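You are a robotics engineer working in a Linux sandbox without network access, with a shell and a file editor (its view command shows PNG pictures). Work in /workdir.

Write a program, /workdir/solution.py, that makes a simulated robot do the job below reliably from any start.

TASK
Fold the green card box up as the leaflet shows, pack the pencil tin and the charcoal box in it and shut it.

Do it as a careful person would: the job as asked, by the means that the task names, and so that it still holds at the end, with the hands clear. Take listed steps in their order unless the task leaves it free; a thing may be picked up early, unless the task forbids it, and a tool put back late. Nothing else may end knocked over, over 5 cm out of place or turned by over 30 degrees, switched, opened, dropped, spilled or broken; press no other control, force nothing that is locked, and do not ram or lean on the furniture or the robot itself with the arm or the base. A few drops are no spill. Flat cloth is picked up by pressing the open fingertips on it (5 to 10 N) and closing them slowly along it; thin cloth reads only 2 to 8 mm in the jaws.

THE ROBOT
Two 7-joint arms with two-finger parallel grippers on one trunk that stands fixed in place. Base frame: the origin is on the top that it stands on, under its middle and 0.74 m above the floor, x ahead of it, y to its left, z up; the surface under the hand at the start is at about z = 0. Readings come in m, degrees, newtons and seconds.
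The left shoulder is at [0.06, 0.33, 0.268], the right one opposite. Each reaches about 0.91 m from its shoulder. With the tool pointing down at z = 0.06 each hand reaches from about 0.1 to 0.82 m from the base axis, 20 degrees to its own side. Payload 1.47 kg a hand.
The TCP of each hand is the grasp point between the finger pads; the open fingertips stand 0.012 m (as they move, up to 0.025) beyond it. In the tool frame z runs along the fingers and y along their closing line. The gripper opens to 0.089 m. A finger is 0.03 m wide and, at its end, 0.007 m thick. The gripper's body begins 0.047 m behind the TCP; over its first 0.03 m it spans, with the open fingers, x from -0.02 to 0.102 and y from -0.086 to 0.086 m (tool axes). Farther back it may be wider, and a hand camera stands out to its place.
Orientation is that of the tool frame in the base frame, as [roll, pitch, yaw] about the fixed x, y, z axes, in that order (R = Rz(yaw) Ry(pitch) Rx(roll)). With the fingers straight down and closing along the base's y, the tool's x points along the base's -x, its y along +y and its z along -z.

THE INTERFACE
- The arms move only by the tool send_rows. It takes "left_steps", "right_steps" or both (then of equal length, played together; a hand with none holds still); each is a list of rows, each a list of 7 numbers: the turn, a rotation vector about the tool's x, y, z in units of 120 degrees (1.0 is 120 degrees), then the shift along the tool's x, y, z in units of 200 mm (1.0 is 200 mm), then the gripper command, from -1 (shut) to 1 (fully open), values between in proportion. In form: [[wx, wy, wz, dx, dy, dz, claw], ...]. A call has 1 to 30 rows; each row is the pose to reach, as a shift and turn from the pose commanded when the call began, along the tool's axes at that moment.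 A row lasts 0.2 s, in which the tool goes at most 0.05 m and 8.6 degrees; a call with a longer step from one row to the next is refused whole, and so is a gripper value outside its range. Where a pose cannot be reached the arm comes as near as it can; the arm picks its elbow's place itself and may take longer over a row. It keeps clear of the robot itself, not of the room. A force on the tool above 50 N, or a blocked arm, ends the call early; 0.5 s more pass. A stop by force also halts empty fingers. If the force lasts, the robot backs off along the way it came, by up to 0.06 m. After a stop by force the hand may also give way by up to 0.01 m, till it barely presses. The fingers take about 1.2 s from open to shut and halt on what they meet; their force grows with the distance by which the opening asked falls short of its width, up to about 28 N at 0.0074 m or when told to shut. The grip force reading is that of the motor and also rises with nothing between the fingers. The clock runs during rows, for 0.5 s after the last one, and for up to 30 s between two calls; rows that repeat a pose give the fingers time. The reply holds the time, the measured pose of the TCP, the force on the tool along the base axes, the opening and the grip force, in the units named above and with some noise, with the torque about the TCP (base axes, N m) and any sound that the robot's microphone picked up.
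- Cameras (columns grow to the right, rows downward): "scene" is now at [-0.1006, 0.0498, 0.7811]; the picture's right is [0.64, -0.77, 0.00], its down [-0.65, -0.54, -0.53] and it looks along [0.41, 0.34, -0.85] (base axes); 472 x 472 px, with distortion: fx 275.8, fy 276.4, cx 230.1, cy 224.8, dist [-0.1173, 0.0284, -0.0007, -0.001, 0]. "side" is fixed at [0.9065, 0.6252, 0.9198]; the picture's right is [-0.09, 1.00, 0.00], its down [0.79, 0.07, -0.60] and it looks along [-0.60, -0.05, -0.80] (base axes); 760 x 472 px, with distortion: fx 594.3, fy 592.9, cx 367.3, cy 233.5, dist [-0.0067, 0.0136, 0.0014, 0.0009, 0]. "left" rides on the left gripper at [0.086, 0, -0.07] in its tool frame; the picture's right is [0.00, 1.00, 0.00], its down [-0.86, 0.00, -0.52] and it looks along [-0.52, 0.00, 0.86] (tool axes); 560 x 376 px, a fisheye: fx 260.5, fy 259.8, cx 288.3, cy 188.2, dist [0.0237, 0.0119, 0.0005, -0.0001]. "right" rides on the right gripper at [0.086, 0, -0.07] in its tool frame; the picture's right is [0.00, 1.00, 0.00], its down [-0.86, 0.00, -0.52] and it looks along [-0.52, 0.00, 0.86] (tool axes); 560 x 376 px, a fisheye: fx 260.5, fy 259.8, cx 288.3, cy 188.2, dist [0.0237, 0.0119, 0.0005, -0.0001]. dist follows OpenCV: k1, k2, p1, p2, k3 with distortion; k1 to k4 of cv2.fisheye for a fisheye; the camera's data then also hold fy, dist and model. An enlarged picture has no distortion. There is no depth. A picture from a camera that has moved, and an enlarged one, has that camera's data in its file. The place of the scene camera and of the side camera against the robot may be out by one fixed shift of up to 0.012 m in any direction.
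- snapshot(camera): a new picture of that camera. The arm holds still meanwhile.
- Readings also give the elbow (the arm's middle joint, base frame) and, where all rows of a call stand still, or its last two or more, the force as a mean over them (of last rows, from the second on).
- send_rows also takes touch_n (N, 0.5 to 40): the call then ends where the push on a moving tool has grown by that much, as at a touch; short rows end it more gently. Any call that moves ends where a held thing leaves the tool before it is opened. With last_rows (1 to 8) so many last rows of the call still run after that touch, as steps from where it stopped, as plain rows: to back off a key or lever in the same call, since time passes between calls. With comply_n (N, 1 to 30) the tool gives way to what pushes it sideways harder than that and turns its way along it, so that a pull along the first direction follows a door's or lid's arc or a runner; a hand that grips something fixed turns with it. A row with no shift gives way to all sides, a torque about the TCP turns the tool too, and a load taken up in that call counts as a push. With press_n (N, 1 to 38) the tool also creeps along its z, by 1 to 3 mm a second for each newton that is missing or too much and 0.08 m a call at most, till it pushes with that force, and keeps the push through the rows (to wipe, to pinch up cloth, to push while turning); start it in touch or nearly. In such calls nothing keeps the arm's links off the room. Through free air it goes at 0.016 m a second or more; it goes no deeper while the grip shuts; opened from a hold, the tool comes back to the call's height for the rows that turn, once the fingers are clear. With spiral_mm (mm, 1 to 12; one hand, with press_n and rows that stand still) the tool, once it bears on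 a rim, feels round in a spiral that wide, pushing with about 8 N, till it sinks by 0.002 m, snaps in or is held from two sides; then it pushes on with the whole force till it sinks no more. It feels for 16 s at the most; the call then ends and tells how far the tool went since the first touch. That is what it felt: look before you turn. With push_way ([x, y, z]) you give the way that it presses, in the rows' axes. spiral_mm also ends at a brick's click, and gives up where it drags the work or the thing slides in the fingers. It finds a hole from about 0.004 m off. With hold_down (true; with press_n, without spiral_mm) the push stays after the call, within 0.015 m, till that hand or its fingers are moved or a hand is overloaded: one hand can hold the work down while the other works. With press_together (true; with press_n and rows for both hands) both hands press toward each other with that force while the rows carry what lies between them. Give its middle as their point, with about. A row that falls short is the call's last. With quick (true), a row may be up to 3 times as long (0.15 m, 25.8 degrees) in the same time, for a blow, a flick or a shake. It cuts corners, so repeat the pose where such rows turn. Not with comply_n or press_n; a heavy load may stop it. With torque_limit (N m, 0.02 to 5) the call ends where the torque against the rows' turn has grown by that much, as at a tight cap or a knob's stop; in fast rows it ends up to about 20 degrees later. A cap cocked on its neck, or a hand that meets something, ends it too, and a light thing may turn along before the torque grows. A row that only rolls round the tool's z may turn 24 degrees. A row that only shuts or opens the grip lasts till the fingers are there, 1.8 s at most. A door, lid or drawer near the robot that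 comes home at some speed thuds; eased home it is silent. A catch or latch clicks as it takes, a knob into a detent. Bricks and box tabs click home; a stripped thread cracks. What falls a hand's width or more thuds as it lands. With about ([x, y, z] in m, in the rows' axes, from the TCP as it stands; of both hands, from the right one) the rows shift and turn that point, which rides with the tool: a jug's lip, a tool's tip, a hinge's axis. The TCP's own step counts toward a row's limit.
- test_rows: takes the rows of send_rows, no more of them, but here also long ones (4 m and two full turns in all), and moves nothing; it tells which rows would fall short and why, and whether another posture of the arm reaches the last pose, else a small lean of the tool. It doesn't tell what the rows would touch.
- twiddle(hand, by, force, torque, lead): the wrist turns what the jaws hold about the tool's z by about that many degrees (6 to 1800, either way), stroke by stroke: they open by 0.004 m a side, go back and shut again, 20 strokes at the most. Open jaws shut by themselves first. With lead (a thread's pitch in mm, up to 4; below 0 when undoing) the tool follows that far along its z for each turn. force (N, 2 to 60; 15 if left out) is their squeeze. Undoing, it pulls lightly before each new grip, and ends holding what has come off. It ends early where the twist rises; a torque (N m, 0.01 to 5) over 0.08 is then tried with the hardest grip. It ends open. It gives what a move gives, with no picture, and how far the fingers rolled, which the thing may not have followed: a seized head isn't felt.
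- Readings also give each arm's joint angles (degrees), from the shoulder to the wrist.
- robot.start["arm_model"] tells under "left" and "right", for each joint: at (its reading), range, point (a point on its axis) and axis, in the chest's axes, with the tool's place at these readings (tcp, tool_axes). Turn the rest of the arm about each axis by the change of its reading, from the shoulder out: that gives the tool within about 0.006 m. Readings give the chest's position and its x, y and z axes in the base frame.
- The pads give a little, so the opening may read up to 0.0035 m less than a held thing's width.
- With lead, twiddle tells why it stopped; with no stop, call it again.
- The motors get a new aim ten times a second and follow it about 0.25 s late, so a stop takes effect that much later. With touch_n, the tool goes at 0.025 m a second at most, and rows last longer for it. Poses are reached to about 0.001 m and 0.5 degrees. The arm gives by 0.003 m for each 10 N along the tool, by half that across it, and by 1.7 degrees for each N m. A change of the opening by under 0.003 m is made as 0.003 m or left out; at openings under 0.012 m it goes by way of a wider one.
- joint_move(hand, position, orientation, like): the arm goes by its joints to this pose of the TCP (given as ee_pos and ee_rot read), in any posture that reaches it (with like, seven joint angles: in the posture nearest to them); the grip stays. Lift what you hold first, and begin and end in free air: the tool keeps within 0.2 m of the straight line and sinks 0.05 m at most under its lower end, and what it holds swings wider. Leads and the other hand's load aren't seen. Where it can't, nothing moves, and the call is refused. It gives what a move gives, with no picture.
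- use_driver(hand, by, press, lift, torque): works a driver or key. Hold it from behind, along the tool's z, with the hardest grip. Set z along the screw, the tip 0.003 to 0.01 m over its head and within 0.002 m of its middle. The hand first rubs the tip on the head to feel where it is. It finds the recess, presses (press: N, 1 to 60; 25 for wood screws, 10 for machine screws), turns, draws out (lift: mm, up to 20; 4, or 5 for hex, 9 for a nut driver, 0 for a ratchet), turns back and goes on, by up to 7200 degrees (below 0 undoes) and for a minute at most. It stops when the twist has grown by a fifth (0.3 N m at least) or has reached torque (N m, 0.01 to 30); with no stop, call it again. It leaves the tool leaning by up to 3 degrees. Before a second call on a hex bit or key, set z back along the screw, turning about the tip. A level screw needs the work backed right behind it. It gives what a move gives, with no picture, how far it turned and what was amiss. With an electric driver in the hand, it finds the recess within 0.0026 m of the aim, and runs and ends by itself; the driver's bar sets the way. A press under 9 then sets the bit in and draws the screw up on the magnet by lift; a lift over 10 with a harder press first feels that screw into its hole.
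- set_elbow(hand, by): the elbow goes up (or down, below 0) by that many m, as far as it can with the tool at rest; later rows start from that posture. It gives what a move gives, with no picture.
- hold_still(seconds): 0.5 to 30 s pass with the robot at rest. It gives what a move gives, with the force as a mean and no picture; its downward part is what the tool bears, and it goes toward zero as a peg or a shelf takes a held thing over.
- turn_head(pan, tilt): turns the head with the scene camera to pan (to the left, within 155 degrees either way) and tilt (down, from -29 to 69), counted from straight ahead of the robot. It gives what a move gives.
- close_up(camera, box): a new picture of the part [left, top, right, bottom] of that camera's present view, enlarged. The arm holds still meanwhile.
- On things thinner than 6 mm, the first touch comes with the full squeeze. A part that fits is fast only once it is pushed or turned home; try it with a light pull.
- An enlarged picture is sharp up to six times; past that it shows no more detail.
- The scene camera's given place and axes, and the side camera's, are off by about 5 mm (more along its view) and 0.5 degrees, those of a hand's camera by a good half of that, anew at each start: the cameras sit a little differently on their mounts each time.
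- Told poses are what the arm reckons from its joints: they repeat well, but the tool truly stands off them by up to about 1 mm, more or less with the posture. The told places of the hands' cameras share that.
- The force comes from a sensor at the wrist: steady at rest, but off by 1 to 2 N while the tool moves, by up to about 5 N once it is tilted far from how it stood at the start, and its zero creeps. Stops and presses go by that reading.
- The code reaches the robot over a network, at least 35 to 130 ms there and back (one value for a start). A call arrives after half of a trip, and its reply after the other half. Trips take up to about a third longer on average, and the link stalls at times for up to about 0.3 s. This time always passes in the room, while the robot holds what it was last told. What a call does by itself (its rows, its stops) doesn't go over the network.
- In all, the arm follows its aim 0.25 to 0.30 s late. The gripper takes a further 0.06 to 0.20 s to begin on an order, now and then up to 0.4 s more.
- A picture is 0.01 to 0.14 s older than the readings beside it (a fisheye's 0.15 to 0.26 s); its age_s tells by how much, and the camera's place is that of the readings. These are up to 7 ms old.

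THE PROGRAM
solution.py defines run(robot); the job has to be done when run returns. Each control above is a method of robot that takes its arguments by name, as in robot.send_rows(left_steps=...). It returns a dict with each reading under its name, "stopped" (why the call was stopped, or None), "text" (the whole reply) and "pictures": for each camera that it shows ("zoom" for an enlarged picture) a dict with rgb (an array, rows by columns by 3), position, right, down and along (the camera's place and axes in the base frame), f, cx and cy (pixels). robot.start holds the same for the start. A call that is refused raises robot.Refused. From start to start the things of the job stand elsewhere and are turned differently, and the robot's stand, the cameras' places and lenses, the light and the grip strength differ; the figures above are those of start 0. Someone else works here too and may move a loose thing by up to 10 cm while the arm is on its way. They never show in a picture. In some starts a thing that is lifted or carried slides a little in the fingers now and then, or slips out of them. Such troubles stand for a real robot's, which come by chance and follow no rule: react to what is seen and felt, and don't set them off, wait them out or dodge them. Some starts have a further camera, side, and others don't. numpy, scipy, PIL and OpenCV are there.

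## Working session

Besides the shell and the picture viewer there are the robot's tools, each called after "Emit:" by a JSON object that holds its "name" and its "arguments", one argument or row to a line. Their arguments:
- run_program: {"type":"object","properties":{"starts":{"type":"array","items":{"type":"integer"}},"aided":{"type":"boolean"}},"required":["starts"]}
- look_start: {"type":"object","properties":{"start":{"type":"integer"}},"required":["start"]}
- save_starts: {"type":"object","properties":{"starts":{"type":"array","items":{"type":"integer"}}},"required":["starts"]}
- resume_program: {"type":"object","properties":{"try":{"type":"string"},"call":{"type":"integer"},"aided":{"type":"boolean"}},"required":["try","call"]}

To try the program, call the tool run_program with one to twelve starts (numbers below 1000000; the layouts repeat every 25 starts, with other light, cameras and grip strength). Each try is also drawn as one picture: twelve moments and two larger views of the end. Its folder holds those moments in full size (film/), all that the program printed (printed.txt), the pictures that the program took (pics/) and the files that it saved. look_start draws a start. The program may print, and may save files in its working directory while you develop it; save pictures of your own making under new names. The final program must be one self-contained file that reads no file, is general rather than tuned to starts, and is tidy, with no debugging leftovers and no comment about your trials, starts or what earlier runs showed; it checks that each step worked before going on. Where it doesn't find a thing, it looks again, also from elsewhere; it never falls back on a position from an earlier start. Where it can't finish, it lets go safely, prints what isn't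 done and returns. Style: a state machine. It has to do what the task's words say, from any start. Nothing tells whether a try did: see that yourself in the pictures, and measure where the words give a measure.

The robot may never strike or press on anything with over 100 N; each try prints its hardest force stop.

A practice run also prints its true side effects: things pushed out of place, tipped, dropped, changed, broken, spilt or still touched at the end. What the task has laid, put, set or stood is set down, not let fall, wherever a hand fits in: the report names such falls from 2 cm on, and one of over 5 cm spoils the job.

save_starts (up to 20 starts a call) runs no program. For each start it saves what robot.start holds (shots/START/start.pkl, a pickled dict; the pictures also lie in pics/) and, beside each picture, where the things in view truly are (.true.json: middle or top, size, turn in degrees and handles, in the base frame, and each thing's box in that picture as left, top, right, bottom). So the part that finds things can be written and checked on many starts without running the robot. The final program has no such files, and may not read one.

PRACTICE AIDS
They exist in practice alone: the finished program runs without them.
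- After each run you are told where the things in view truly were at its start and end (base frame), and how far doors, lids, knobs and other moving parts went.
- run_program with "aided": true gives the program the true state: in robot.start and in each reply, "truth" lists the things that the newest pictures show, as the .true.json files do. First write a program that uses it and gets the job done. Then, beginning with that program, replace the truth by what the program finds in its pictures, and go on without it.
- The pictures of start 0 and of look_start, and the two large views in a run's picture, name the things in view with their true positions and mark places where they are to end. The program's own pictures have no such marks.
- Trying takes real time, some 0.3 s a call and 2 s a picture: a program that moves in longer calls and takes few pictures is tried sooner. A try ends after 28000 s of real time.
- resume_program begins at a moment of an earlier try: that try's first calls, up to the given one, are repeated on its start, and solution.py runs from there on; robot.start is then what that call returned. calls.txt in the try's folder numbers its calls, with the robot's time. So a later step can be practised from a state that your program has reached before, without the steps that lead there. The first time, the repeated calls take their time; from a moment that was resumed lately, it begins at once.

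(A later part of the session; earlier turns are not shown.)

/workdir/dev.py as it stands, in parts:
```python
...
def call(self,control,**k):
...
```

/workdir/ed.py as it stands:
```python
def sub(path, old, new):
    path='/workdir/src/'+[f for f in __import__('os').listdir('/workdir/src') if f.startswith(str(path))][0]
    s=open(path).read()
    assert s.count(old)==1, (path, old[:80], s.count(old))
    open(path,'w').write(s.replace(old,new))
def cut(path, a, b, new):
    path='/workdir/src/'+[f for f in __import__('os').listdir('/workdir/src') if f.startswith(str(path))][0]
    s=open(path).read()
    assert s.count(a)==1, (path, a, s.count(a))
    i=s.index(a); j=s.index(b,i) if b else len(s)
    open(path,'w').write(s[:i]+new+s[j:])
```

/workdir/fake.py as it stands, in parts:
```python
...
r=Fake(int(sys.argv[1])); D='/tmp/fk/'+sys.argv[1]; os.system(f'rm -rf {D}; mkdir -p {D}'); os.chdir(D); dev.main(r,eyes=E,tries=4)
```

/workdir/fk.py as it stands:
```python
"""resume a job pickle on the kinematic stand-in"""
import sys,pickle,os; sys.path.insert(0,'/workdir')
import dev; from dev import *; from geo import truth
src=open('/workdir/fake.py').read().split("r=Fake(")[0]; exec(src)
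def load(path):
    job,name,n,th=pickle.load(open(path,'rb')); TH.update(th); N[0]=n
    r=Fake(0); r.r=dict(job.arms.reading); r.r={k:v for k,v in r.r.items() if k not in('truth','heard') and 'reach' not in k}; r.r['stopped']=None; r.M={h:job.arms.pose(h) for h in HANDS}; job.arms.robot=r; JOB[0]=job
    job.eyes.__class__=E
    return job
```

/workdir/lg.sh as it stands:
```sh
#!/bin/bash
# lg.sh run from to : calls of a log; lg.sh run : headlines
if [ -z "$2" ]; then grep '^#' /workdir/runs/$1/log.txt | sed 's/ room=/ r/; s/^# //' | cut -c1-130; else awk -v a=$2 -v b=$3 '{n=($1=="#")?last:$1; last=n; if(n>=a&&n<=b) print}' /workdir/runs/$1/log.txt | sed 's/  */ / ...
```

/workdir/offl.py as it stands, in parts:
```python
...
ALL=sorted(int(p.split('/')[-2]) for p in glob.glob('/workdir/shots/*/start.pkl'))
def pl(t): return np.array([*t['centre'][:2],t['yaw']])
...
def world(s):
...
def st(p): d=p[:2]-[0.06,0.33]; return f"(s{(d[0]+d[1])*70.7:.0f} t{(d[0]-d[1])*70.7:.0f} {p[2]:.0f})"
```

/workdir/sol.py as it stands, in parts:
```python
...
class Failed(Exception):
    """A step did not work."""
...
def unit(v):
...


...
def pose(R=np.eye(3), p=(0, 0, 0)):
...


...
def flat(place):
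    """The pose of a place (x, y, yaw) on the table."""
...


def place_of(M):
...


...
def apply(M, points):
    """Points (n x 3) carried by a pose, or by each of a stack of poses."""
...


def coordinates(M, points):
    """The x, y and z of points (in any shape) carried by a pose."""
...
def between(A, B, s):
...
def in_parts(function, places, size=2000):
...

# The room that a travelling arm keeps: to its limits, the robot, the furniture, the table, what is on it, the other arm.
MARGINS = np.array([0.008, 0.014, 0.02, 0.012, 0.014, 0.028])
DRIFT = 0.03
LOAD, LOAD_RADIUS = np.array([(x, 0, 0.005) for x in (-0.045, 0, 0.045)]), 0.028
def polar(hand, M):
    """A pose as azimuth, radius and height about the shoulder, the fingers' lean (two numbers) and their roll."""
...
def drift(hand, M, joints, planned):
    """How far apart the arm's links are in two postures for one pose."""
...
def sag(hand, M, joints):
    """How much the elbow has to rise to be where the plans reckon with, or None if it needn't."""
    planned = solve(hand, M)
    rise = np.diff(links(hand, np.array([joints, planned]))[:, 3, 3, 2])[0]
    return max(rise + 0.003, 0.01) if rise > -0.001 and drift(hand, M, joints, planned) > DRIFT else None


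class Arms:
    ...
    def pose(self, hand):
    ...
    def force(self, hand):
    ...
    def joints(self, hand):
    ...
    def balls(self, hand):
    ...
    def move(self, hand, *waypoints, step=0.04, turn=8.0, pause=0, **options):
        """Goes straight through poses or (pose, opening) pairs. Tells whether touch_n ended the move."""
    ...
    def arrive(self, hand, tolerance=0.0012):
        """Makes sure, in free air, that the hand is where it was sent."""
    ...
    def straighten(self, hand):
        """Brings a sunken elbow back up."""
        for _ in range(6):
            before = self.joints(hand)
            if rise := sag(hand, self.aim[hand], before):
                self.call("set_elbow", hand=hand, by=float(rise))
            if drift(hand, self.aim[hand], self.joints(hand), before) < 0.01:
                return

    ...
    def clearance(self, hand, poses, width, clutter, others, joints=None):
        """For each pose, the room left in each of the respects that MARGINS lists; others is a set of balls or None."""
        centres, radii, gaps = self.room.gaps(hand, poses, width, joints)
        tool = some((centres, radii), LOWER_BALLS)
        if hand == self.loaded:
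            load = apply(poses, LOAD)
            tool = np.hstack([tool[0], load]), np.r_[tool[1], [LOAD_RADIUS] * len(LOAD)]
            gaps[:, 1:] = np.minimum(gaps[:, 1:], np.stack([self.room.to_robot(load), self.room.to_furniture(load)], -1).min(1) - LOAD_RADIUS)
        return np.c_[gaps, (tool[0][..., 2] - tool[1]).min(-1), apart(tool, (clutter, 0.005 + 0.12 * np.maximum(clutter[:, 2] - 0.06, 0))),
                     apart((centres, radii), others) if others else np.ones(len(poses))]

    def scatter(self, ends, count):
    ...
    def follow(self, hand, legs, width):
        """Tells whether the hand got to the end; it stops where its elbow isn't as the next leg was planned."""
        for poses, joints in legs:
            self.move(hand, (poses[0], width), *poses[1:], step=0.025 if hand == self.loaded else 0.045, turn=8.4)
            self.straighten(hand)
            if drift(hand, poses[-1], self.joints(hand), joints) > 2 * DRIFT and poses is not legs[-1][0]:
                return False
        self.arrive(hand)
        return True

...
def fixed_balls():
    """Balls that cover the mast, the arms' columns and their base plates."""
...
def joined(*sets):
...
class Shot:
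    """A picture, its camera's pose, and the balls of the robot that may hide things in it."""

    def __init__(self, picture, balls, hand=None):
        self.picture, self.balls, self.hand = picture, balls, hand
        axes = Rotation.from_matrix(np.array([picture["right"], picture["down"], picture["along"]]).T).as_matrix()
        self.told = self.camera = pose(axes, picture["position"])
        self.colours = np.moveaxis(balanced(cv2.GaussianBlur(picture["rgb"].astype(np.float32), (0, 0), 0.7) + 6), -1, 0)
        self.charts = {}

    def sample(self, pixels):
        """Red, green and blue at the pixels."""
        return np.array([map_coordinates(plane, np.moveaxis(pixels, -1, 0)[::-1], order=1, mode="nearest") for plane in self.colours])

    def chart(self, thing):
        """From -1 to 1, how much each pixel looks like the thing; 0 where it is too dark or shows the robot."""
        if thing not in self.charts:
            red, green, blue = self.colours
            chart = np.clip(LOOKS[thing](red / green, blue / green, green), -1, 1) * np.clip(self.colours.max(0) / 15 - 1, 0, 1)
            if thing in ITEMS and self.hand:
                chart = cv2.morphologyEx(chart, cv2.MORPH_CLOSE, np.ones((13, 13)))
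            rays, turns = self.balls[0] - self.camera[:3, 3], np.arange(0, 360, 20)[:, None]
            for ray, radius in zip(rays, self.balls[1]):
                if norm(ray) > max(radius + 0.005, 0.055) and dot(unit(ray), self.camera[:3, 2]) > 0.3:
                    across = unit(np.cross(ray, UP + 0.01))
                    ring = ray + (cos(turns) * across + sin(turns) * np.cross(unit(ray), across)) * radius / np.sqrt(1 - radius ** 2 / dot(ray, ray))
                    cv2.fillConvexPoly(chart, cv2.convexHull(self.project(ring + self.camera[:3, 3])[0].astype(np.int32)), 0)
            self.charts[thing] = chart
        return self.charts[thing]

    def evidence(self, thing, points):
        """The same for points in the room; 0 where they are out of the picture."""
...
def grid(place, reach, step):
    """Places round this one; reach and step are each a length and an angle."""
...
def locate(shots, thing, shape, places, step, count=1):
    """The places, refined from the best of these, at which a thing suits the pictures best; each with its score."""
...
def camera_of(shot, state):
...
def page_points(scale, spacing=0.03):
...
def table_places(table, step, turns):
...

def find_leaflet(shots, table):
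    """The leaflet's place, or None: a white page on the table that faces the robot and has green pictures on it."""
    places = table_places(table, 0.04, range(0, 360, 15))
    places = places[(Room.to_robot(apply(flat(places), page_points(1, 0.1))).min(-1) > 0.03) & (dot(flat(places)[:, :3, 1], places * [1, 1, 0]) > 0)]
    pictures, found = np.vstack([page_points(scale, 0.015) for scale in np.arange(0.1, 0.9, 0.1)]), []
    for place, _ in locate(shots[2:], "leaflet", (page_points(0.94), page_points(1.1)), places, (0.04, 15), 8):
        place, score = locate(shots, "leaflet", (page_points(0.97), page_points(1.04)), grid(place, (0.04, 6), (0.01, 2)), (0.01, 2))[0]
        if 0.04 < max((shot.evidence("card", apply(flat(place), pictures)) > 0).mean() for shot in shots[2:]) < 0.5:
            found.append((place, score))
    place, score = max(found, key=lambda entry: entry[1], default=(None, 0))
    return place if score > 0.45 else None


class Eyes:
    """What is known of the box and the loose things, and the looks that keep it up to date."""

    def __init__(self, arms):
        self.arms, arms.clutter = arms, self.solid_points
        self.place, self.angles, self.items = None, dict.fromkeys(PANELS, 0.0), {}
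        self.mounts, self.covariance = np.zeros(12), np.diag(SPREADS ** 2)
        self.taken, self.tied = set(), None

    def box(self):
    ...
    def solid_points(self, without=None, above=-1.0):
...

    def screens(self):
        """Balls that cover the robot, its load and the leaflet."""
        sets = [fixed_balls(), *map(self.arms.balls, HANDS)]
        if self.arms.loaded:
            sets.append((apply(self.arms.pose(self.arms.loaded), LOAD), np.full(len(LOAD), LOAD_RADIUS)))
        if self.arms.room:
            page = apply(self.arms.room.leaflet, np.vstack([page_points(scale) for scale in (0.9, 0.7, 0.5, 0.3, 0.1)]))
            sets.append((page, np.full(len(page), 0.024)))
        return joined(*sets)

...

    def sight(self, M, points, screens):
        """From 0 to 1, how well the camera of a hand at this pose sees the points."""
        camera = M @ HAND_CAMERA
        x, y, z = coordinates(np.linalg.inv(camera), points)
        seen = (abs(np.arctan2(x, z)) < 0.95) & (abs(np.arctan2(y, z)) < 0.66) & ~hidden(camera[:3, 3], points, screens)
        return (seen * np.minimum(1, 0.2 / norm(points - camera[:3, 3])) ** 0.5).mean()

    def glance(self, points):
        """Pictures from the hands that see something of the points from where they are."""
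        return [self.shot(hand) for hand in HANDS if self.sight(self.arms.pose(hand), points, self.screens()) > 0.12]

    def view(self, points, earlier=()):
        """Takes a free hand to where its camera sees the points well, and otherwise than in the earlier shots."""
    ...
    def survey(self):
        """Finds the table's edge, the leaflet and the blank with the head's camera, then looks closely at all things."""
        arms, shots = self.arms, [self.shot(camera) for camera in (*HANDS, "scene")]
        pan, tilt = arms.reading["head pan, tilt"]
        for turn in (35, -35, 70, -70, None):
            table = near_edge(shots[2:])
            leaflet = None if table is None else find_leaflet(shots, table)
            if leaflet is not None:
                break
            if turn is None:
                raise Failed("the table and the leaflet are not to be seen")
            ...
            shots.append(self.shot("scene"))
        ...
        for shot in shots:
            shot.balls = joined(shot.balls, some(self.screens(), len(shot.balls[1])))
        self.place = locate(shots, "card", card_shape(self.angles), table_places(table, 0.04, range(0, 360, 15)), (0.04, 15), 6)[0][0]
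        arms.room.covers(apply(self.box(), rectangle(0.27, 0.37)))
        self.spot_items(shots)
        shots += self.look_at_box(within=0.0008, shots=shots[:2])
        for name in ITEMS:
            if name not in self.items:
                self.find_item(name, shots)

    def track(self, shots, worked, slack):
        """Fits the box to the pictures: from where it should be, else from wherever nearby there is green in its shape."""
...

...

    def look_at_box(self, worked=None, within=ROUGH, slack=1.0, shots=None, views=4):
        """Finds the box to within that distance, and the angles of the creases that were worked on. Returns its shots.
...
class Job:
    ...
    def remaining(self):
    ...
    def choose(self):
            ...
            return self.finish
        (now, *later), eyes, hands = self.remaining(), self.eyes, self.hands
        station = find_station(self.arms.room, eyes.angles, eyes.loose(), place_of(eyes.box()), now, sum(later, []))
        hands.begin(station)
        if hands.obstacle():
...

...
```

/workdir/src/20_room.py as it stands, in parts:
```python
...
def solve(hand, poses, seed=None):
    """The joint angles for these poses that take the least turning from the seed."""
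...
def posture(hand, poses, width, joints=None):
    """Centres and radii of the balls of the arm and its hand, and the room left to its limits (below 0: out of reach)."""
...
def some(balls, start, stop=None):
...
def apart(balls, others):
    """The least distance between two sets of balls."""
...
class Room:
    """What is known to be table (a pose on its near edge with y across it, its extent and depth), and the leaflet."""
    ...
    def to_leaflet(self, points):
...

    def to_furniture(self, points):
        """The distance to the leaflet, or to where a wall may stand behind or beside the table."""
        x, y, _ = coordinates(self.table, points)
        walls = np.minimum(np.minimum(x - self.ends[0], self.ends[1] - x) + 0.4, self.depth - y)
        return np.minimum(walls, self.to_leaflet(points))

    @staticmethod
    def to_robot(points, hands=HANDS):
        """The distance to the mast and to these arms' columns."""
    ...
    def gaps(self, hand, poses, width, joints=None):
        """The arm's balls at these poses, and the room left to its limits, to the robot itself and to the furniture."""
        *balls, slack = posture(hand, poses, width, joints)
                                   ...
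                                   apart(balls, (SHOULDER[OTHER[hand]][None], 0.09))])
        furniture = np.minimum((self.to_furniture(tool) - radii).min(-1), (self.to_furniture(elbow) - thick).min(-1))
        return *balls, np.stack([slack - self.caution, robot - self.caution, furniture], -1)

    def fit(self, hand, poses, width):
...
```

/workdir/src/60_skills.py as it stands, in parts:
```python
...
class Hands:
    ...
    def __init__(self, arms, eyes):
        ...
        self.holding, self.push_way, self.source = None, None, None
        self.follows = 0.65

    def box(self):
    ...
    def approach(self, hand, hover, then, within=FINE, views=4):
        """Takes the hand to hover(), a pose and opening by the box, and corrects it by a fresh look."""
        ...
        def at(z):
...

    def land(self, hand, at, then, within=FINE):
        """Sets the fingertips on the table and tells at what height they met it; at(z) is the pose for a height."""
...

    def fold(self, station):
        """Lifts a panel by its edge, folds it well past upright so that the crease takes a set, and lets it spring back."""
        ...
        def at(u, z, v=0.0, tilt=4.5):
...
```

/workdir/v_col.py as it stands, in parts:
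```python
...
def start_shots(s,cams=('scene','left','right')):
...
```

Emit:
{"name": "resume_program", "arguments": {
  "try": "073_start118",
  "call": 304,
  "aided": true
}}

```text
start 118: the program ran to its end; ended at 573 s after 18 calls; force stops 0; side effects: none; picture: runs/076_start118/film.png
truly, at the start (base frame, m): green card box middle [0.289, 0.377, 0.002], turned 104.0 degrees; pencil tin middle [0.525, 0.588, 0.009], turned -128.0 degrees; green card box inside top [0.288, 0.376, 0.003], turned 104.0 degrees; charcoal box middle [0.101, 0.093, 0.009], turned -55.0 degrees; green card box leaflet middle [0.55, 0.147, 0.133], turned -151.0 degrees; green card box left side middle [0.316, 0.269, 0.002], turned to 0.0 degrees (shut 90.0, open 0.0); green card box right side middle [0.263, 0.485, 0.002], turned to 0.0 degrees (shut 90.0, open 0.0); green card box left front ear middle [0.42, 0.294, 0.002], turned to -0.0 degrees (shut 90.0, open 0.0); green card box right back ear middle [0.16, 0.459, 0.002], turned to 0.0 degrees (shut 90.0, open 0.0); green card box left back ear middle [0.213, 0.244, 0.002], turned to 0.0 degrees (shut 90.0, open 0.0); green card box right front ear middle [0.368, 0.51, 0.002], turned to -0.0 degrees (shut 90.0, open 0.0)
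truly, at the end (base frame, m): green card box middle [0.391, 0.501, 0.002], turned 143.0 degrees; pencil tin middle [0.339, 0.689, 0.009], turned -128.0 degrees; green card box inside top [0.39, 0.5, 0.003], turned 143.0 degrees; charcoal box middle [0.101, 0.093, 0.009], turned -55.0 degrees; green card box left lid wing middle [0.327, 0.285, 0.02], turned to 93.4 degrees (shut 90.0, open 0.0); green card box lid middle [0.265, 0.337, 0.002], turned to 0.0 degrees (shut 90.0, open 0.0); green card box left back ear middle [0.391, 0.404, 0.026], turned to 91.3 degrees (shut 90.0, open 0.0); green card box back wall middle [0.327, 0.417, 0.002], turned to -0.0 degrees (shut 90.0, open 0.0); green card box lid flap middle [0.206, 0.26, 0.002], turned to 0.3 degrees (shut 90.0, open 0.0); green card box right back ear middle [0.297, 0.476, 0.027], turned to 92.5 degrees (shut 90.0, open 0.0); green card box left side middle [0.46, 0.449, 0.026], turned to 90.5 degrees (shut 90.0, open 0.0); green card box right lid wing middle [0.183, 0.396, 0.002], turned to 0.2 degrees (shut 90.0, open 0.0); green card box leaflet middle [0.555, 0.123, 0.133], turned -145.0 degrees; green card box right side middle [0.322, 0.554, 0.026], turned to 88.8 degrees (shut 90.0, open 0.0); green card box left front ear middle [0.484, 0.529, 0.026], turned to 89.6 degrees (shut 90.0, open 0.0); green card box wall top middle [0.439, 0.564, 0.051], turned to 82.4 degrees (shut 90.0, open 0.0)
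truly, parts that move: green card box left side turns from 90 (shut) to 0 (open) degrees: 0 at the start, 0 to 153.7 on the way, 90.5 at the end; green card box right side turns from 90 (shut) to 0 (open) degrees: 0 at the start, 0 to 145.1 on the way, 88.8 at the end; green card box left front ear turns from 90 (shut) to 0 (open) degrees: -0 at the start, -54.6 to 156.7 on the way, 89.6 at the end; green card box right back ear turns from 90 (shut) to 0 (open) degrees: 0 at the start, -24.9 to 159.3 on the way, 92.5 at the end; green card box left back ear turns from 90 (shut) to 0 (open) degrees: 0 at the start, -54.5 to 156.9 on the way, 91.3 at the end; green card box right front ear turns from 90 (shut) to 0 (open) degrees: -0 at the start, -25 to 156.2 on the way, 89.6 at the end; green card box front wall turns from 90 (shut) to 0 (open) degrees: -0 at the start, -0.1 to 90.6 on the way, 89.5 at the end; green card box wall top turns from 90 (shut) to 0 (open) degrees: -0 at the start, -0 to 97.8 on the way, 82.4 at the end
305 send_rows [0.55, 0.147] -151.0 [107.   8. -38. 147. -16. -22.  36.] [0.22  0.183 0.172]
306 set_elbow [0.55, 0.147] -151.0 [106.   8. -38. 147. -17. -22.  36.] [0.221 0.184 0.172]
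307 send_rows [0.55, 0.147] -151.0 [130. -32. -60. 130. -46.  57.  49.] [0.307 0.068 0.266]
308 set_elbow [0.55, 0.147] -151.0 [ 91. -17. -28. 132. -21.  46.  32.] [0.306 0.068 0.266]
309 set_elbow [0.55, 0.147] -151.0 [ 91. -17. -28. 132. -21.  46.  32.] [0.306 0.068 0.267]
310 send_rows [0.55, 0.147] -151.0 [ 92. -12. -35. 128. -11.  44.  22.] [0.342 0.074 0.268]
311 set_elbow [0.55, 0.147] -151.0 [ 92. -13. -35. 128. -11.  44.  22.] [0.342 0.074 0.269]
312 send_rows [0.555, 0.123] -145.0 [ 78. -15. -40. 134. -11.  58.  24.] [ 0.388 -0.101  0.2  ]
313 set_elbow [0.555, 0.123] -145.0 [ 78. -15. -40. 134. -11.  59.  24.] [ 0.388 -0.101  0.2  ]
```

```bash
cd /workdir && export OMP_NUM_THREADS=1 OPENBLAS_NUM_THREADS=1 && cat > /tmp/a.py <<'E'
import sys,pickle; sys.path.insert(0,'/workdir')
from fk import *
job=load('/workdir/runs/073_start118/job_304.pkl'); R=pickle.load(open('/tmp/rec.pkl','rb'))
room=job.arms.room; est=room.leaflet; true=flat((.55,.147,-151))
legs=R[0][2]; j=[r for r in R if r[0]=='at' and r[1]==311][0][2]
print([len(l[0]) for l in legs])
for M in legs[-1][0]:
    j=solve('right',M,j); c,r,_=posture('right',M,0,j); out=[]
    for L in(est,true):
        room.leaflet=L; d=room.to_leaflet(c)-r; out+=[int(np.argmin(d)),round(d.min()*1000)]
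    k=out[2]
    print(np.round(M[:3,3]*1000),np.round(polar('right',M)[3:]),np.round(j),out,np.round(apply(np.linalg.inv(true),c[k:k+1])[0]*1000),r[k])
E
python /tmp/a.py
```

```text
[4, 5, 5, 3]
[371. -75. 225.] [ 1. -0. -5.] [ 85. -18. -43. 131. -13.  63.  15.] [18, 27, 18, 26] [179. 100. 306.] 0.025
[379. -88. 213.] [  0.  -0. -10.] [ 83. -17. -43. 132. -13.  61.  20.] [27, 42, 27, 38] [263. 101. 293.] 0.034
[ 388. -101.  200.] [ -0.   0. -15.] [ 81. -16. -44. 134. -13.  59.  25.] [27, 48, 27, 45] [259. 116. 280.] 0.034
```

```bash
cd /workdir && export OMP_NUM_THREADS=1 OPENBLAS_NUM_THREADS=1 && cat > /tmp/a.py <<'E'
import sys,pickle; sys.path.insert(0,'/workdir')
from fk import *
job=load('/workdir/runs/073_start118/job_304.pkl'); R=pickle.load(open('/tmp/rec.pkl','rb'))
room=job.arms.room; est=room.leaflet; true=flat((.55,.147,-151))
print([(r[0],[len(l[0]) for l in r[2]]) if r[0]=='legs' else r[1] for r in R])
legs=[r for r in R if r[0]=='legs'][-1][2]; _,_,j,M0=[r for r in R if r[0]=='at' and r[1]==311][0]
ps=[M0]+legs[-1][0]
for M in [between(a,b,s) for a,b in zip(ps,ps[1:]) for s in(.5,1)]:
    j=solve('right',M,j); c,r,_=posture('right',M,0,j); out=[]
    for L in(est,true):
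        room.leaflet=L; d=room.to_leaflet(c)-r; out+=[int(np.argmin(d)),round(d.min()*1000)]
    k=out[2]
    print(np.round(M[:3,3]*1000),np.round(polar('right',M)[3:]),np.round(j),out,np.round(apply(np.linalg.inv(true),c[k:k+1])[0]*1000),r[k])
E
python /tmp/a.py
```

```text
[('legs', [4, 5, 5, 3]), 305, 306, 307, 308, 309, ('legs', [2, 6]), 310, 311, 312, 313]
[348.  59. 263.] [  0. -18. -15.] [ 91. -13. -35. 128. -11.  45.  23.] [23, 34, 23, 34] [227.  20. 310.] 0.018
[355.  45. 257.] [ -0. -16. -15.] [ 90. -13. -36. 129. -12.  47.  23.] [23, 25, 23, 24] [228.  35. 304.] 0.018
[361.  30. 251.] [  0. -14. -15.] [ 89. -14. -37. 129. -12.  48.  24.] [25, 13, 25, 12] [221.  10. 243.] 0.015
[366.  15. 246.] [ -0. -13. -15.] [ 88. -14. -37. 130. -12.  49.  24.] [25, 3, 25, 1] [223.  26. 238.] 0.015
[371.   1. 240.] [  0. -11. -15.] [ 87. -15. -38. 130. -12.  51.  24.] [25, 5, 25, 1] [226.  41. 232.] 0.015
[375. -14. 234.] [ -0. -10. -15.] [ 86. -15. -39. 131. -12.  52.  24.] [25, 8, 25, 5] [230.  56. 226.] 0.015
[378. -29. 228.] [  0.  -8. -15.] [ 85. -15. -40. 131. -12.  53.  24.] [25, 14, 25, 11] [234.  70. 221.] 0.015
[382. -43. 223.] [ -0.  -6. -15.] [ 85. -15. -40. 132. -13.  54.  24.] [18, 20, 28, 17] [244.  51. 275.] 0.018
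[384. -58. 217.] [  0.  -5. -15.] [ 84. -16. -41. 132. -13.  55.  25.] [27, 19, 27, 16] [250.  78. 297.] 0.034
[386. -72. 211.] [ -0.  -3. -15.] [ 83. -16. -42. 133. -13.  57.  25.] [27, 27, 27, 24] [252.  91. 292.] 0.034
[387. -86. 206.] [  0.  -2. -15.] [ 82. -16. -43. 133. -13.  58.  25.] [27, 37, 27, 34] [256. 103. 286.] 0.034
[ 388. -101.  200.] [ -0.   0. -15.] [ 81. -16. -43. 134. -13.  59.  25.] [27, 48, 27, 45] [259. 116. 280.] 0.034
```

```bash
cd /workdir && export OMP_NUM_THREADS=1 OPENBLAS_NUM_THREADS=1 && cat > /tmp/b.py <<'E'
import sys,pickle; sys.path.insert(0,'/workdir')
from fk import *
job=load('/workdir/runs/073_start118/job_304.pkl'); R=pickle.load(open('/tmp/rec.pkl','rb'))
room=job.arms.room
def show(tag,M,j):
    c,r,_=posture('right',M,0,j); d=room.to_leaflet(c)-r; k=np.argmin(d)
    print(tag,np.round(M[:3,3]*1000),np.round(j),np.round(job.arms.clearance('right',M[None],0,job.eyes.solid_points(),job.arms.balls('left'),j[None])[0]*1000).clip(-99,99),k,round(d[k]*1000),np.round(apply(np.linalg.inv(room.leaflet),c[k:k+1])[0]*1000))
for r in R:
    if r[0]=='at': show(r[1],r[3],r[2])
    else:
        show('from',r[4],r[3])
        for p,j in r[2]: show('  leg',p[-1],j)
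E
python /tmp/b.py
```

```text
from [229. 293. 126.] [114.  35. -41. 124.  -9. -19.  37.] [82. 34. 99. 99. 94. 29.] 13 145 [343. -99. 250.]
  leg [221. 184. 173.] [ 73.   6.   0. 148.   0. -22.  20.] [76. 99. 74. 99. 99. 68.] 23 130 [ 281. -136.  199.]
  leg [306.  68. 267.] [ 42. -16.  18. 133.  -2.  43.  18.] [82. 99. 46. 99. 99. 99.] 23 78 [263. -11. 316.]
  leg [362. -63. 238.] [ 36. -14.   4. 130.   3.  63.  -3.] [93. 99. 27. 99. 99. 99.] 18 27 [187.  77. 319.]
  leg [ 388. -101.  200.] [ 32. -11.   3. 134.   1.  57.  14.] [97. 99. 27. 99. 99. 99.] 27 48 [263. 116. 280.]
305 [220. 183. 172.] [107.   8. -38. 147. -16. -22.  36.] [75. 99. 87. 99. 99. 68.] 23 131 [ 282. -136.  198.]
306 [221. 184. 172.] [106.   8. -38. 147. -17. -22.  36.] [76. 99. 87. 99. 99. 68.] 23 130 [ 281. -136.  198.]
307 [307.  68. 266.] [130. -32. -60. 130. -46.  57.  49.] [ 60.  99. -91.  99.  99.  99.] 23 77 [262. -11. 315.]
308 [306.  68. 266.] [ 91. -17. -28. 132. -21.  46.  32.] [ 91.  99. -14.  99.  99.  99.] 23 78 [263. -12. 315.]
309 [306.  68. 267.] [ 91. -17. -28. 132. -21.  46.  32.] [ 85.  99. -15.  99.  99.  99.] 23 78 [263. -12. 316.]
from [306.  68. 267.] [ 91. -17. -28. 132. -21.  46.  32.] [ 83.  99. -15.  99.  99.  99.] 23 78 [263. -11. 316.]
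  leg [341.  74. 268.] [ 55. -10.  -0. 128.  -0.  43.  15.] [99. 99. 26. 99. 99. 99.] 23 49 [229.   5. 314.]
  leg [ 388. -101.  200.] [ 45. -12. -10. 134.  -2.  58.  16.] [93. 99. 14. 99. 99. 99.] 27 48 [263. 116. 280.]
310 [342.  74. 268.] [ 92. -12. -35. 128. -11.  44.  22.] [97. 99. -9. 99. 99. 99.] 23 49 [228.   5. 314.]
311 [342.  74. 269.] [ 92. -13. -35. 128. -11.  44.  22.] [85. 99. -9. 99. 99. 99.] 23 49 [228.   5. 315.]
312 [ 388. -101.  200.] [ 78. -15. -40. 134. -11.  58.  24.] [ 95.  99. -24.  99.  99.  99.] 27 49 [264. 116. 280.]
313 [ 388. -100.  200.] [ 78. -15. -40. 134. -11.  59.  24.] [ 93.  99. -24.  99.  99.  99.] 27 48 [263. 116. 280.]
```

```bash
cd /workdir && export OMP_NUM_THREADS=1 OPENBLAS_NUM_THREADS=1 && cat v_col.py | head -24; cat v_sur.py | head -30; ls shots | tr '\n' ' '
```

```text
from offl import *
from scipy.ndimage import map_coordinates
def start_shots(s,cams=('scene','left','right')):
    st=pickle.load(open(f'/workdir/shots/{s}/start.pkl','rb'))
    class R: start=st
    a=Arms(R); balls=joined(fixed_balls(),*map(a.balls,HANDS))
    return [Shot(st['pictures'][c],balls,c if c in HANDS else None) for c in cams]
if __name__=='__main__':
  acc={}
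  for s in ALL:
    room,th=world(s)
    sets={'card':apply(flat(pl(th['green card box'])),[(x,y,.003) for x in np.linspace(-.06,.06,5) for y in np.linspace(-.15,.27,12)])}
    for n in ITEMS: sets[n]=apply(flat(pl(th[n])),rim(rectangle(ITEMS[n][0]-.014,ITEMS[n][1]-.014,.017),.01)[0])
    mid=LEAFLET.mean(0); sets['paper']=apply(room.leaflet,rim(mid+(LEAFLET-mid)*.93,.03)[0])
    g=apply(np.linalg.inv(room.table),[(x,y,0) for x in np.linspace(*room.ends,20) for y in np.linspace(.03,.3,6)]); sets['table']=g
    sets['floor']=apply(np.linalg.inv(room.table),[(x,-.1,0) for x in np.linspace(*room.ends,20)])
    sets['wall']=apply(np.linalg.inv(room.table),[(x,.85,0) for x in np.linspace(*room.ends,20)])
    for sh in start_shots(s):
        r,g,b=np.moveaxis(cv2.GaussianBlur(sh.picture['rgb'].astype(np.float32),(0,0),.7)+8,-1,0)
        for n,P in sets.items():
            px,ok=sh.project(P); ok&=~hidden(sh.camera[:3,3],P,sh.balls)
            if ok.sum()>5: acc.setdefault((n,bool(sh.hand)),[]).append([np.median(map_coordinates(im,px[ok].T[::-1],order=1)) for im in(np.log(r/g),np.log(b/g),g)])
  for k in sorted(acc):
    v=np.array(acc[k]); print(k,len(v),*[np.round(np.percentile(v[:,i],[0,10,50,90,100]),2) for i in range(3)])
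"""offline check of the survey's first part on the saved starts"""
from offl import *
import sol
class Stop(Exception): pass
for s in map(int,sys.argv[1:]) if sys.argv[1:] else ALL:
    st_=pickle.load(open(f'/workdir/shots/{s}/start.pkl','rb')); room,th=world(s); turns=[]
    class R:
        start=st_; Refused=Stop
        def snapshot(self,camera): return st_
        def turn_head(self,**k): turns.append(1); return st_
    a=Arms(R()); e=Eyes(a); sc=[]
    def stop(**k): raise Stop
    e.look_at_box=stop; loc=locate
    def spy(*x,**k):
        r=loc(*x,**k)
        if len(r) in(1,3) and r[0][1]>.3: sc.append(x[1][0]+f'{r[0][1]:.2f}')
        return r
    sol.locate=spy; t=time.time()
    try: e.survey()
    except Stop: pass
    except Failed as f: print(s,f,sc); continue
    def err(p,q,m=360): d=p-q; return f"({d[0]*1000:.0f},{d[1]*1000:.0f},{(d[2]+m/2)%m-m/2:.0f})"
    T=a.room.table@np.linalg.inv(room.table); y=[round(1000*(coordinates(a.room.table,SHOULDER[h])[1])) for h in HANDS]
    print(s,f'{time.time()-t:.0f}s',len(turns),'table',y,round(heading(np.linalg.inv(a.room.table)[:3,0])),'leaf',err(place_of(a.room.leaflet),pl(th['leaflet'])),'box',err(e.place,pl(th['green card box'])),*[err(e.items[n],pl(th[n]),180) if n in e.items else '-' for n in ITEMS],*sc)
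0 1 10 11 12 13 14 15 16 17 18 19 2 20 21 22 24 28 4 5 6 7 8 9 
```

```bash
cd /workdir && export OMP_NUM_THREADS=1 OPENBLAS_NUM_THREADS=1 && cat > v_lf2.py <<'E'
from v_col import *
P,along=rim(LEAFLET,0.015); nrm=unit(np.cross(LEAFLET[1]-LEAFLET[0],LEAFLET[2]-LEAFLET[1])); out=np.cross(along,nrm)
def edge(shots,thing,P,out,places,ds):
    tot=0
    for s in shots:
        for d in ds:
            a,b=(s.evidence(thing,apply(flat(places),P+k*d*out)) for k in(-1,1))
            tot=tot+np.maximum(a,0)*np.maximum(-b,0)
    return tot.mean(-1)/len(ds)
def fit(shots,thing,P,out,place,turn=1):
    best=place
    for reach,step,ds in(((.036,6*turn),(.012,3),(.012,.02)),((.012,3*turn),(.004,1),(.003,.006,.01)),((.004,1*turn),(.001,.5),(.002,.004,.007))):
        g=grid(best,reach,step); sc=edge(shots,thing,P,out,g,ds); best=g[np.argmax(sc)]
    return best,sc.max()
e=np.nonzero(OUTLINE.cut&(OUTLINE.points[:,2]>0))[0][::2]
E=[]
for s in ALL:
    room,th=world(s); sh=start_shots(s); t=pl(th['leaflet']); b=pl(th['green card box'])
    p,sc=fit(sh[:1],'leaflet',P,out,t); q,sq=fit(sh[:1],'card',OUTLINE.points[e],OUTLINE.outward[e],b,0)
    h,shh=fit(sh[1:],'leaflet',P,out,t)
    L=lambda p:place_of(np.linalg.inv(flat(t))@flat(p))
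    E.append([L(p),L(p-(q-b)),L(h)])
    print(s,'scene',st(L(p)),round(sc,2),'card',st(q-b),round(sq,2),'corr',st(L(p-(q-b))),'hands',st(L(h)),round(shh,2))
print(np.sqrt((np.array(E)**2).mean(0))*[1000,1000,1])
E
python v_lf2.py
```

```text
0 scene (s-28 t18 0) 0.6 card (s-27 t19 0) 0.3 corr (s-27 t19 0) hands (s-27 t19 1) 0.42
1 scene (s-27 t19 -2) 0.41 card (s-27 t20 0) 0.3 corr (s-27 t19 -2) hands (s-28 t19 -0) 0.68
2 scene (s-26 t18 -2) 0.32 card (s-26 t20 0) 0.21 corr (s-26 t19 -2) hands (s-27 t19 0) 0.67
4 scene (s-28 t19 -1) 0.47 card (s-28 t19 0) 0.31 corr (s-27 t18 -1) hands (s-28 t19 -0) 0.83
5 scene (s-27 t18 -1) 0.41 card (s-26 t19 0) 0.43 corr (s-27 t19 -1) hands (s-27 t19 -1) 0.48
6 scene (s-27 t19 1) 0.54 card (s-29 t19 0) 0.29 corr (s-27 t19 1) hands (s-27 t19 -0) 0.44
7 scene (s-28 t18 1) 0.57 card (s-27 t19 0) 0.32 corr (s-27 t18 1) hands (s-27 t20 -0) 0.76
8 scene (s-27 t19 0) 0.76 card (s-28 t19 0) 0.36 corr (s-27 t19 0) hands (s-27 t19 -0) 0.6
9 scene (s-29 t19 1) 0.4 card (s-27 t18 0) 0.23 corr (s-27 t18 1) hands (s-27 t19 -1) 0.58
10 scene (s-28 t17 2) 0.47 card (s-27 t19 0) 0.28 corr (s-28 t18 2) hands (s-27 t19 -0) 0.8
11 scene (s-27 t19 -1) 0.62 card (s-28 t19 0) 0.21 corr (s-27 t20 -1) hands (s-27 t19 -1) 0.39
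12 scene (s-28 t18 2) 0.35 card (s-27 t19 0) 0.21 corr (s-27 t18 2) hands (s-28 t20 -1) 0.49
13 scene (s-28 t19 2) 0.55 card (s-28 t19 0) 0.24 corr (s-28 t18 2) hands (s-31 t22 0) 0.15
14 scene (s-27 t19 2) 0.61 card (s-28 t19 0) 0.3 corr (s-27 t19 2) hands (s-27 t20 0) 0.27
15 scene (s-27 t18 1) 0.49 card (s-27 t20 0) 0.33 corr (s-27 t19 1) hands (s-28 t19 -0) 0.36
16 scene (s-28 t18 1) 0.38 card (s-27 t20 0) 0.16 corr (s-27 t19 1) hands (s-28 t19 1) 0.54
17 scene (s-28 t19 2) 0.5 card (s-27 t18 0) 0.3 corr (s-27 t19 2) hands (s-28 t19 -2) 0.34
18 scene (s-27 t18 -1) 0.31 card (s-26 t20 0) 0.28 corr (s-27 t19 -1) hands (s-27 t19 0) 0.58
19 scene (s-27 t19 0) 0.52 card (s-28 t19 0) 0.42 corr (s-27 t19 0) hands (s-27 t19 -0) 0.55
20 scene (s-30 t18 2) 0.41 card (s-26 t19 0) 0.24 corr (s-28 t18 2) hands (s-27 t19 0) 0.7
21 scene (s-28 t18 -0) 0.46 card (s-27 t19 0) 0.3 corr (s-27 t19 -0) hands (s-27 t19 -1) 0.65
22 scene (s-27 t17 -0) 0.43 card (s-27 t19 0) 0.26 corr (s-27 t18 -0) hands (s-27 t19 -1) 0.92
24 scene (s-27 t20 -0) 0.57 card (s-29 t18 0) 0.18 corr (s-27 t18 -0) hands (s-28 t19 -0) 0.47
28 scene (s-28 t20 1) 0.39 card (s-27 t18 0) 0.24 corr (s-27 t19 1) hands (s-27 t20 -0) 0.49
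[[9.294 8.502 1.392]
 [5.288 6.673 1.392]
 [3.739 8.922 0.629]]
```

```bash
cd /workdir && export OMP_NUM_THREADS=1 OPENBLAS_NUM_THREADS=1 && sed -i 's/^E=\[\]/E=[]; st=lambda p:f"({p[0]*1000:.0f},{p[1]*1000:.0f},{p[2]:.1f})"/; s/    print(s,.scene.*/    print(s,st(L(p)),st(L(p-(q-b))),st(L(h)),round(shh,2),end=" | ")/' v_lf2.py && python v_lf2.py
```

```text
0 (-7,4,0.5) (-1,4,0.5) (0,3,1.0) 0.42 | 1 (2,8,-2.0) (1,2,-2.0) (-3,1,-0.0) 0.68 | 2 (2,20,-2.5) (12,12,-2.5) (1,3,0.0) 0.67 | 4 (-4,3,-1.0) (-6,10,-1.0) (2,-3,-0.5) 0.83 | 5 (-5,11,-1.0) (6,4,-1.0) (3,-2,-0.5) 0.48 | 6 (8,5,0.5) (-2,5,0.5) (5,3,-0.0) 0.44 | 7 (-5,6,1.0) (-4,6,1.0) (4,-2,-0.0) 0.76 | 8 (6,2,0.5) (1,3,0.5) (3,-1,-0.5) 0.6 | 9 (-9,-5,1.0) (-3,7,1.0) (4,0,-0.5) 0.58 | 10 (-20,12,2.5) (-10,11,2.5) (2,4,-0.5) 0.8 | 11 (8,4,-1.0) (8,2,-1.0) (4,-1,-0.5) 0.39 | 12 (-14,8,2.5) (-3,7,2.5) (4,-4,-0.5) 0.49 | 13 (-3,1,2.5) (-5,6,2.5) (0,-42,0.5) 0.15 | 14 (-0,4,1.5) (-1,6,1.5) (9,-1,0.5) 0.27 | 15 (-5,9,1.0) (3,2,1.0) (-4,0,-0.0) 0.36 | 16 (-10,9,1.0) (0,6,1.0) (-2,2,1.0) 0.54 | 17 (-1,-4,1.5) (4,5,1.5) (3,-2,-2.0) 0.34 | 18 (-7,13,-0.5) (7,6,-0.5) (7,2,0.5) 0.58 | 19 (2,9,0.0) (-1,7,0.0) (3,1,-0.5) 0.55 | 20 (-27,-4,2.0) (-9,4,2.0) (1,1,0.5) 0.7 | 21 (-5,5,-0.0) (2,6,-0.0) (3,8,-0.5) 0.65 | 22 (-10,14,-0.0) (-0,12,-0.0) (1,1,-0.5) 0.92 | 24 (10,-0,-0.0) (-3,7,-0.0) (-2,1,-0.0) 0.47 | 28 (3,-10,1.0) (7,3,1.0) (7,-1,-0.0) 0.49 | [[9.294 8.502 1.392]
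 [5.288 6.673 1.392]
 [3.739 8.922 0.629]]
```

```bash
cd /workdir && cp -r src src_ctx9 && export OMP_NUM_THREADS=1 OPENBLAS_NUM_THREADS=1 && cat > /tmp/e.py <<'E'
import sys; sys.path.insert(0,'/workdir')
from ed import *
# --- separate clearances
sub(20,'''    def to_furniture(self, points):
        """The distance to the leaflet, or to where a wall may stand behind or beside the table."""
        x, y, _ = coordinates(self.table, points)
        walls = np.minimum(np.minimum(x - self.ends[0], self.ends[1] - x) + 0.4, self.depth - y)
        return np.minimum(walls, self.to_leaflet(points))
''','''    def to_walls(self, points):
        """The distance to where a wall may stand behind or beside the table."""
        x, y, _ = coordinates(self.table, points)
        return np.minimum(np.minimum(x - self.ends[0], self.ends[1] - x) + 0.4, self.depth - y)

    def to_furniture(self, points):
        return np.minimum(self.to_walls(points), self.to_leaflet(points))
''')
sub(20,'''the room left to its limits, to the robot itself and to the furniture."""''',
 '''the room left to its limits and to the robot itself,
        then that of the hand and of the elbow to the leaflet, then theirs to the walls."""''')
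sub(20,'''        furniture = np.minimum((self.to_furniture(tool) - radii).min(-1), (self.to_furniture(elbow) - thick).min(-1))
        return *balls, np.stack([slack - self.caution, robot - self.caution, furniture], -1)
''','''        furniture = [(to(part) - r).min(-1) for to in (self.to_leaflet, self.to_walls) for part, r in ((tool, radii), (elbow, thick))]
        return *balls, np.stack([slack - self.caution, robot - self.caution, *furniture], -1)
''')
sub(40,'''# The room that a travelling arm keeps: to its limits, the robot, the furniture, the table, what is on it, the other arm.
MARGINS = np.array([0.008, 0.014, 0.02, 0.012, 0.014, 0.028])
''','''# The room that a travelling arm keeps: to its limits and the robot; hand and elbow to the leaflet, then to the walls;
# to the table and what is on it; hand and elbow to the other arm.
MARGINS = np.array([0.008, 0.014, 0.022, 0.022, 0.02, 0.02, 0.012, 0.014, 0.028, 0.028])
''')
sub(40,'''            gaps[:, 1:] = np.minimum(gaps[:, 1:], np.stack([self.room.to_robot(load), self.room.to_furniture(load)], -1).min(1) - LOAD_RADIUS)
''','''            gaps[:, 1:3] = np.minimum(gaps[:, 1:3], np.stack([self.room.to_robot(load), self.room.to_furniture(load)], -1).min(1) - LOAD_RADIUS)
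''')
sub(40,'''                     apart((centres, radii), others) if others else np.ones(len(poses))]
''','''                     np.transpose([apart(part, others) if others else np.ones(len(poses))
                                   for part in (tool, some((centres, radii), 0, LOWER_BALLS))])]
''')
# --- posture
sub(40,'''    return max(rise + 0.003, 0.01) if rise > -0.001 and drift(hand, M, joints, planned) > DRIFT else None
''','''    return max(rise + 0.003, 0.01) if drift(hand, M, joints, planned) > (DRIFT if rise > -0.001 else 4 * DRIFT) else None
''')
sub(40,'''            if drift(hand, poses[-1], self.joints(hand), joints) > 2 * DRIFT and poses is not legs[-1][0]:
                return False
''','''            if abs(self.joints(hand) - joints).max() > 15 and poses is not legs[-1][0]:
                return False
''')
sub(40,'''it stops where its elbow isn't as the next leg was planned."""''','''it stops where its joints aren't as the next leg was planned."""''')
sub(40,'''        for _ in range(6):
            legs = self.way(''','''        for _ in range(8):
            legs = self.way(''')
# --- leaflet
sub(50,'''    """A picture, its camera's pose, and the balls of the robot that may hide things in it."""

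    def __init__(self, picture, balls, hand=None):
        self.picture, self.balls, self.hand = picture, balls, hand
''','''    """A picture, its camera's pose, and the balls that may hide things in it: the robot's, or those and the leaflet's."""

    def __init__(self, picture, robot, hand=None):
        self.picture, self.robot, self.balls, self.hand = picture, robot, robot, hand
''')
sub(50,'''            rays, turns = self.balls[0] - self.camera[:3, 3], np.arange(0, 360, 20)[:, None]
            for ray, radius in zip(rays, self.balls[1]):
''','''            (centres, radii), turns = self.robot if thing == "leaflet" else self.balls, np.arange(0, 360, 20)[:, None]
            for ray, radius in zip(centres - self.camera[:3, 3], radii):
''')
cut(55,'def find_leaflet(','class Eyes:','''def page_border(shots, places, widths=(0.003, 0.006)):
    """For each place of the leaflet, how much of its page's border the pictures show there."""
    points, along = rim(LEAFLET, 0.015)
    outward = np.cross(along, unit(np.cross(*np.diff(LEAFLET[:3], axis=0))))
    inside, outside = (np.array([shot.evidence("leaflet", apply(flat(places), points + side * width * outward))
                                 for shot in shots for width in widths]) for side in (-1, 1))
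    return (np.maximum(inside, 0) * np.maximum(-outside, 0)).sum(0).mean(-1) / len(widths)


def fit_page(shots, place, reach=(0.03, 5)):
    """The leaflet's place near this one that suits the pictures best, and how much of its border they show."""
    for step in ((0.015, 5), (0.005, 1.5), (0.0015, 0.5)):
        places = grid(place, reach, step)
        scores = in_parts(lambda part: page_border(shots, part, np.array([0.5, 1]) * (step[0] + 0.004)), places, 500)
        place, reach = places[np.argmax(scores)], step
    return place, scores.max()


def find_leaflet(shots, table):
    """The leaflet's place, or None: a white page on the table that faces the robot and has green pictures on it."""
    places = table_places(table, 0.04, range(0, 360, 15))
    places = places[(Room.to_robot(apply(flat(places), page_points(1, 0.1))).min(-1) > 0.03) & (dot(flat(places)[:, :3, 1], places * [1, 1, 0]) > 0)]
    pictures, found = np.vstack([page_points(scale, 0.015) for scale in np.arange(0.1, 0.9, 0.1)]), []
    for place, _ in locate(shots[2:], "leaflet", (page_points(0.94), page_points(1.1)), places, (0.04, 15), 8):
        place, score = locate(shots, "leaflet", (page_points(0.97), page_points(1.04)), grid(place, (0.04, 6), (0.01, 2)), (0.01, 2))[0]
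        if 0.04 < max((shot.evidence("card", apply(flat(place), pictures)) > 0).mean() for shot in shots[2:]) < 0.5:
            found.append((place, score))
    place, score = max(found, key=lambda entry: entry[1], default=(None, 0))
    return place if score > 0.45 else None


''')
cut(55,'    def screens(self):','    def sight(','''    def robot_balls(self):
        """Balls that cover the robot and its load."""
        sets = [fixed_balls(), *map(self.arms.balls, HANDS)]
        if self.arms.loaded:
            sets.append((apply(self.arms.pose(self.arms.loaded), LOAD), np.full(len(LOAD), LOAD_RADIUS)))
        return joined(*sets)

    def with_leaflet(self, balls):
        if not self.arms.room:
            return balls
        page = apply(self.arms.room.leaflet, np.vstack([page_points(scale) for scale in (0.9, 0.7, 0.5, 0.3, 0.1)]))
        return joined(balls, (page, np.full(len(page), 0.024)))

    def shot(self, camera):
        shot = Shot(self.arms.call("snapshot", camera=camera)["pictures"][camera], self.robot_balls(), camera if camera in HANDS else None)
        shot.balls, shot.camera = self.with_leaflet(shot.robot), camera_of(shot, np.r_[np.zeros(ANGLES.stop), self.mounts])
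        return shot

''')
sub(55,'''self.sight(self.arms.pose(hand), points, self.screens()) > 0.12]''','''self.sight(self.arms.pose(hand), points, self.with_leaflet(self.robot_balls())) > 0.12]''')
sub(55,'''            shot.balls = joined(shot.balls, some(self.screens(), len(shot.balls[1])))
''','''            shot.balls = self.with_leaflet(shot.robot)
        self.page = fit_page(shots[-1:], leaflet)[0]
        self.place_leaflet(shots[:2])
''')
sub(55,'''        shots += self.look_at_box(within=0.0008, shots=shots[:2])
''','''        shots += self.look_at_box(within=0.0008, shots=shots[:2])
        if not self.place_leaflet([shot for shot in dict.fromkeys(shots) if shot.hand]):
            self.place_leaflet([self.view(apply(arms.room.leaflet, page_points(1)))])
''')
sub(55,'''    def track(self, shots, worked, slack):''','''    def place_leaflet(self, shots):
        """Tells whether these pictures from the hands show the leaflet well, and takes its place from them."""
        place, shown = fit_page(shots, place_of(self.arms.room.leaflet))
        if shown > 0.3:
            self.arms.room.leaflet = flat(place)
        return shown > 0.3

    def watch_leaflet(self):
        """Takes note of it if the head's camera no longer sees the leaflet where it did."""
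        room, shots = self.arms.room, [self.shot("scene")]
        place, shown = fit_page(shots, self.page, (0.105, 30))
        if shown > max(0.2, 0.1 + fit_page(shots, self.page, (0, 0))[1] * 0 + page_border(shots, self.page)):
            room.leaflet, self.page = flat(place) @ np.linalg.inv(flat(self.page)) @ room.leaflet, place

    def track(self, shots, worked, slack):''')
sub(55,' + fit_page(shots, self.page, (0, 0))[1] * 0 + ',' + ')
sub(55,'''        self.taken, self.tied = set(), None
''','''        self.taken, self.tied, self.page = set(), None, None
''')
sub(70,'''        (now, *later), eyes, hands = self.remaining(), self.eyes, self.hands
''','''        (now, *later), eyes, hands = self.remaining(), self.eyes, self.hands
        eyes.watch_leaflet()
''')
# --- lifting checks
sub(60,'''        self.follows = 0.65
''','''        self.follows, self.stroked, self.idle_force = 0.65, set(), None
''')
cut(60,'    def land(','    def fold(','''    def land(self, hand, at, then, within=FINE, panel=None):
        """Sets the fingertips on the table and tells at what height they met it; at(z) is the pose for a height.
        A panel that has been stroked before may stand up against the other finger."""
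        arms = self.arms
        self.approach(hand, lambda: at(0.085), then, within)
        if arms.move(hand, at(0.025), at(0.007), step=0.005, touch_n=5) and panel not in self.stroked:
            raise Failed("the fingers came down on something")
        arms.move(hand, at(0.007), step=0.005)
        arms.arrive(hand)
        self.idle_force = arms.force(hand)
        arms.move(hand, at(-0.004), step=0.003, touch_n=1.5)
        height = arms.aim[hand][2, 3] - at(0)[0][2, 3]
        if height > 0.0026 and panel not in self.stroked:
            raise Failed("the fingers came down on the card")
        self.stroked |= {panel} - {None}
        return height if height < 0.0026 else 0.001

''')
E
sed -n 1,0p /dev/null; grep -n "stroked\|land(" src/60_skills.py; ./lg.sh 073_start113 | tail -30
```

```text
82:    def land(self, hand, at, then, within=FINE):
120:            table = self.land(hand, lambda z: at(length + 0.012, z), self.box() @ station.poses[1])
190:            table = self.land(hand, lambda z: at(length + 0.012, z), self.box() @ station.poses[1])
337:        table = self.land(hand, lambda z: (self.box() @ shift(z=z) @ stroke[0], 0), self.box() @ stroke, ROUGH)
42 t=71 crease  [right side] v0 by left r14 at (321,486,147.7)
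OK right side 88 true 88
81 t=142 crease  [left side] v0 by left r15 at (327,484,145.8)
OK left side 89 true 89
110 t=195 shift_box  [right back ear] v0 by left r23 at (318,487,148.3) -> (404,513,133.3)
128 t=228 crease  [right back ear] v0 by left r21 at (402,514,133.2)
OK right back ear 88 true 87
161 t=285 crease  [left back ear] v0 by left r20 at (402,514,133.2)
OK left back ear 92 true 91
182 t=320 shift_box  [right front ear] v0 by left r24 at (400,513,133.4) -> (380,493,133.4)
198 t=348 crease  [right front ear] v0 by left r24 at (380,492,133.0)
OK right front ear 92 true 93
223 t=393 crease  [left front ear] v0 by left r24 at (379,493,132.9)
OK left front ear 92 true 92
238 t=420 crease  [front wall] v0 by left r22 at (379,494,133.0)
OK front wall 90 true 90
279 t=508 shift_box  [right wing] v0 by left r24 at (377,492,132.7) -> (457,612,140.2)
294 t=538 crease  [right wing] v0 by left r24 at (457,612,139.7)
TROUBLE at 328 in crease: the right wing doesn't come up
338 t=611 crease  [right wing] v0 by left r24 at (462,608,139.0)
TROUBLE at 355 in crease: the fingers came down on the card
376 t=666 crease  [right wing] v0 by left r24 at (461,606,139.1)
TROUBLE at 396 in crease: the fingers came down on the card
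406 t=710 crease  [right wing] v0 by left r24 at (461,605,139.1)
TROUBLE at 422 in crease: the fingers came down on the card
437 t=754 crease  [right wing] v0 by left r22 at (459,603,139.2)
TROUBLE at 455 in crease: the fingers came down on the card
474 t=835 crease  [right wing] v0 by left r20 at (458,602,139.3)
TROUBLE at 501 in crease: the fingers came down on the card
END missing ['right wing', 'left wing', 'flap', 'back wall', 'pencil tin', 'charcoal box', 'lid'] t=885 calls=509 wall=1472 cpu=95
```

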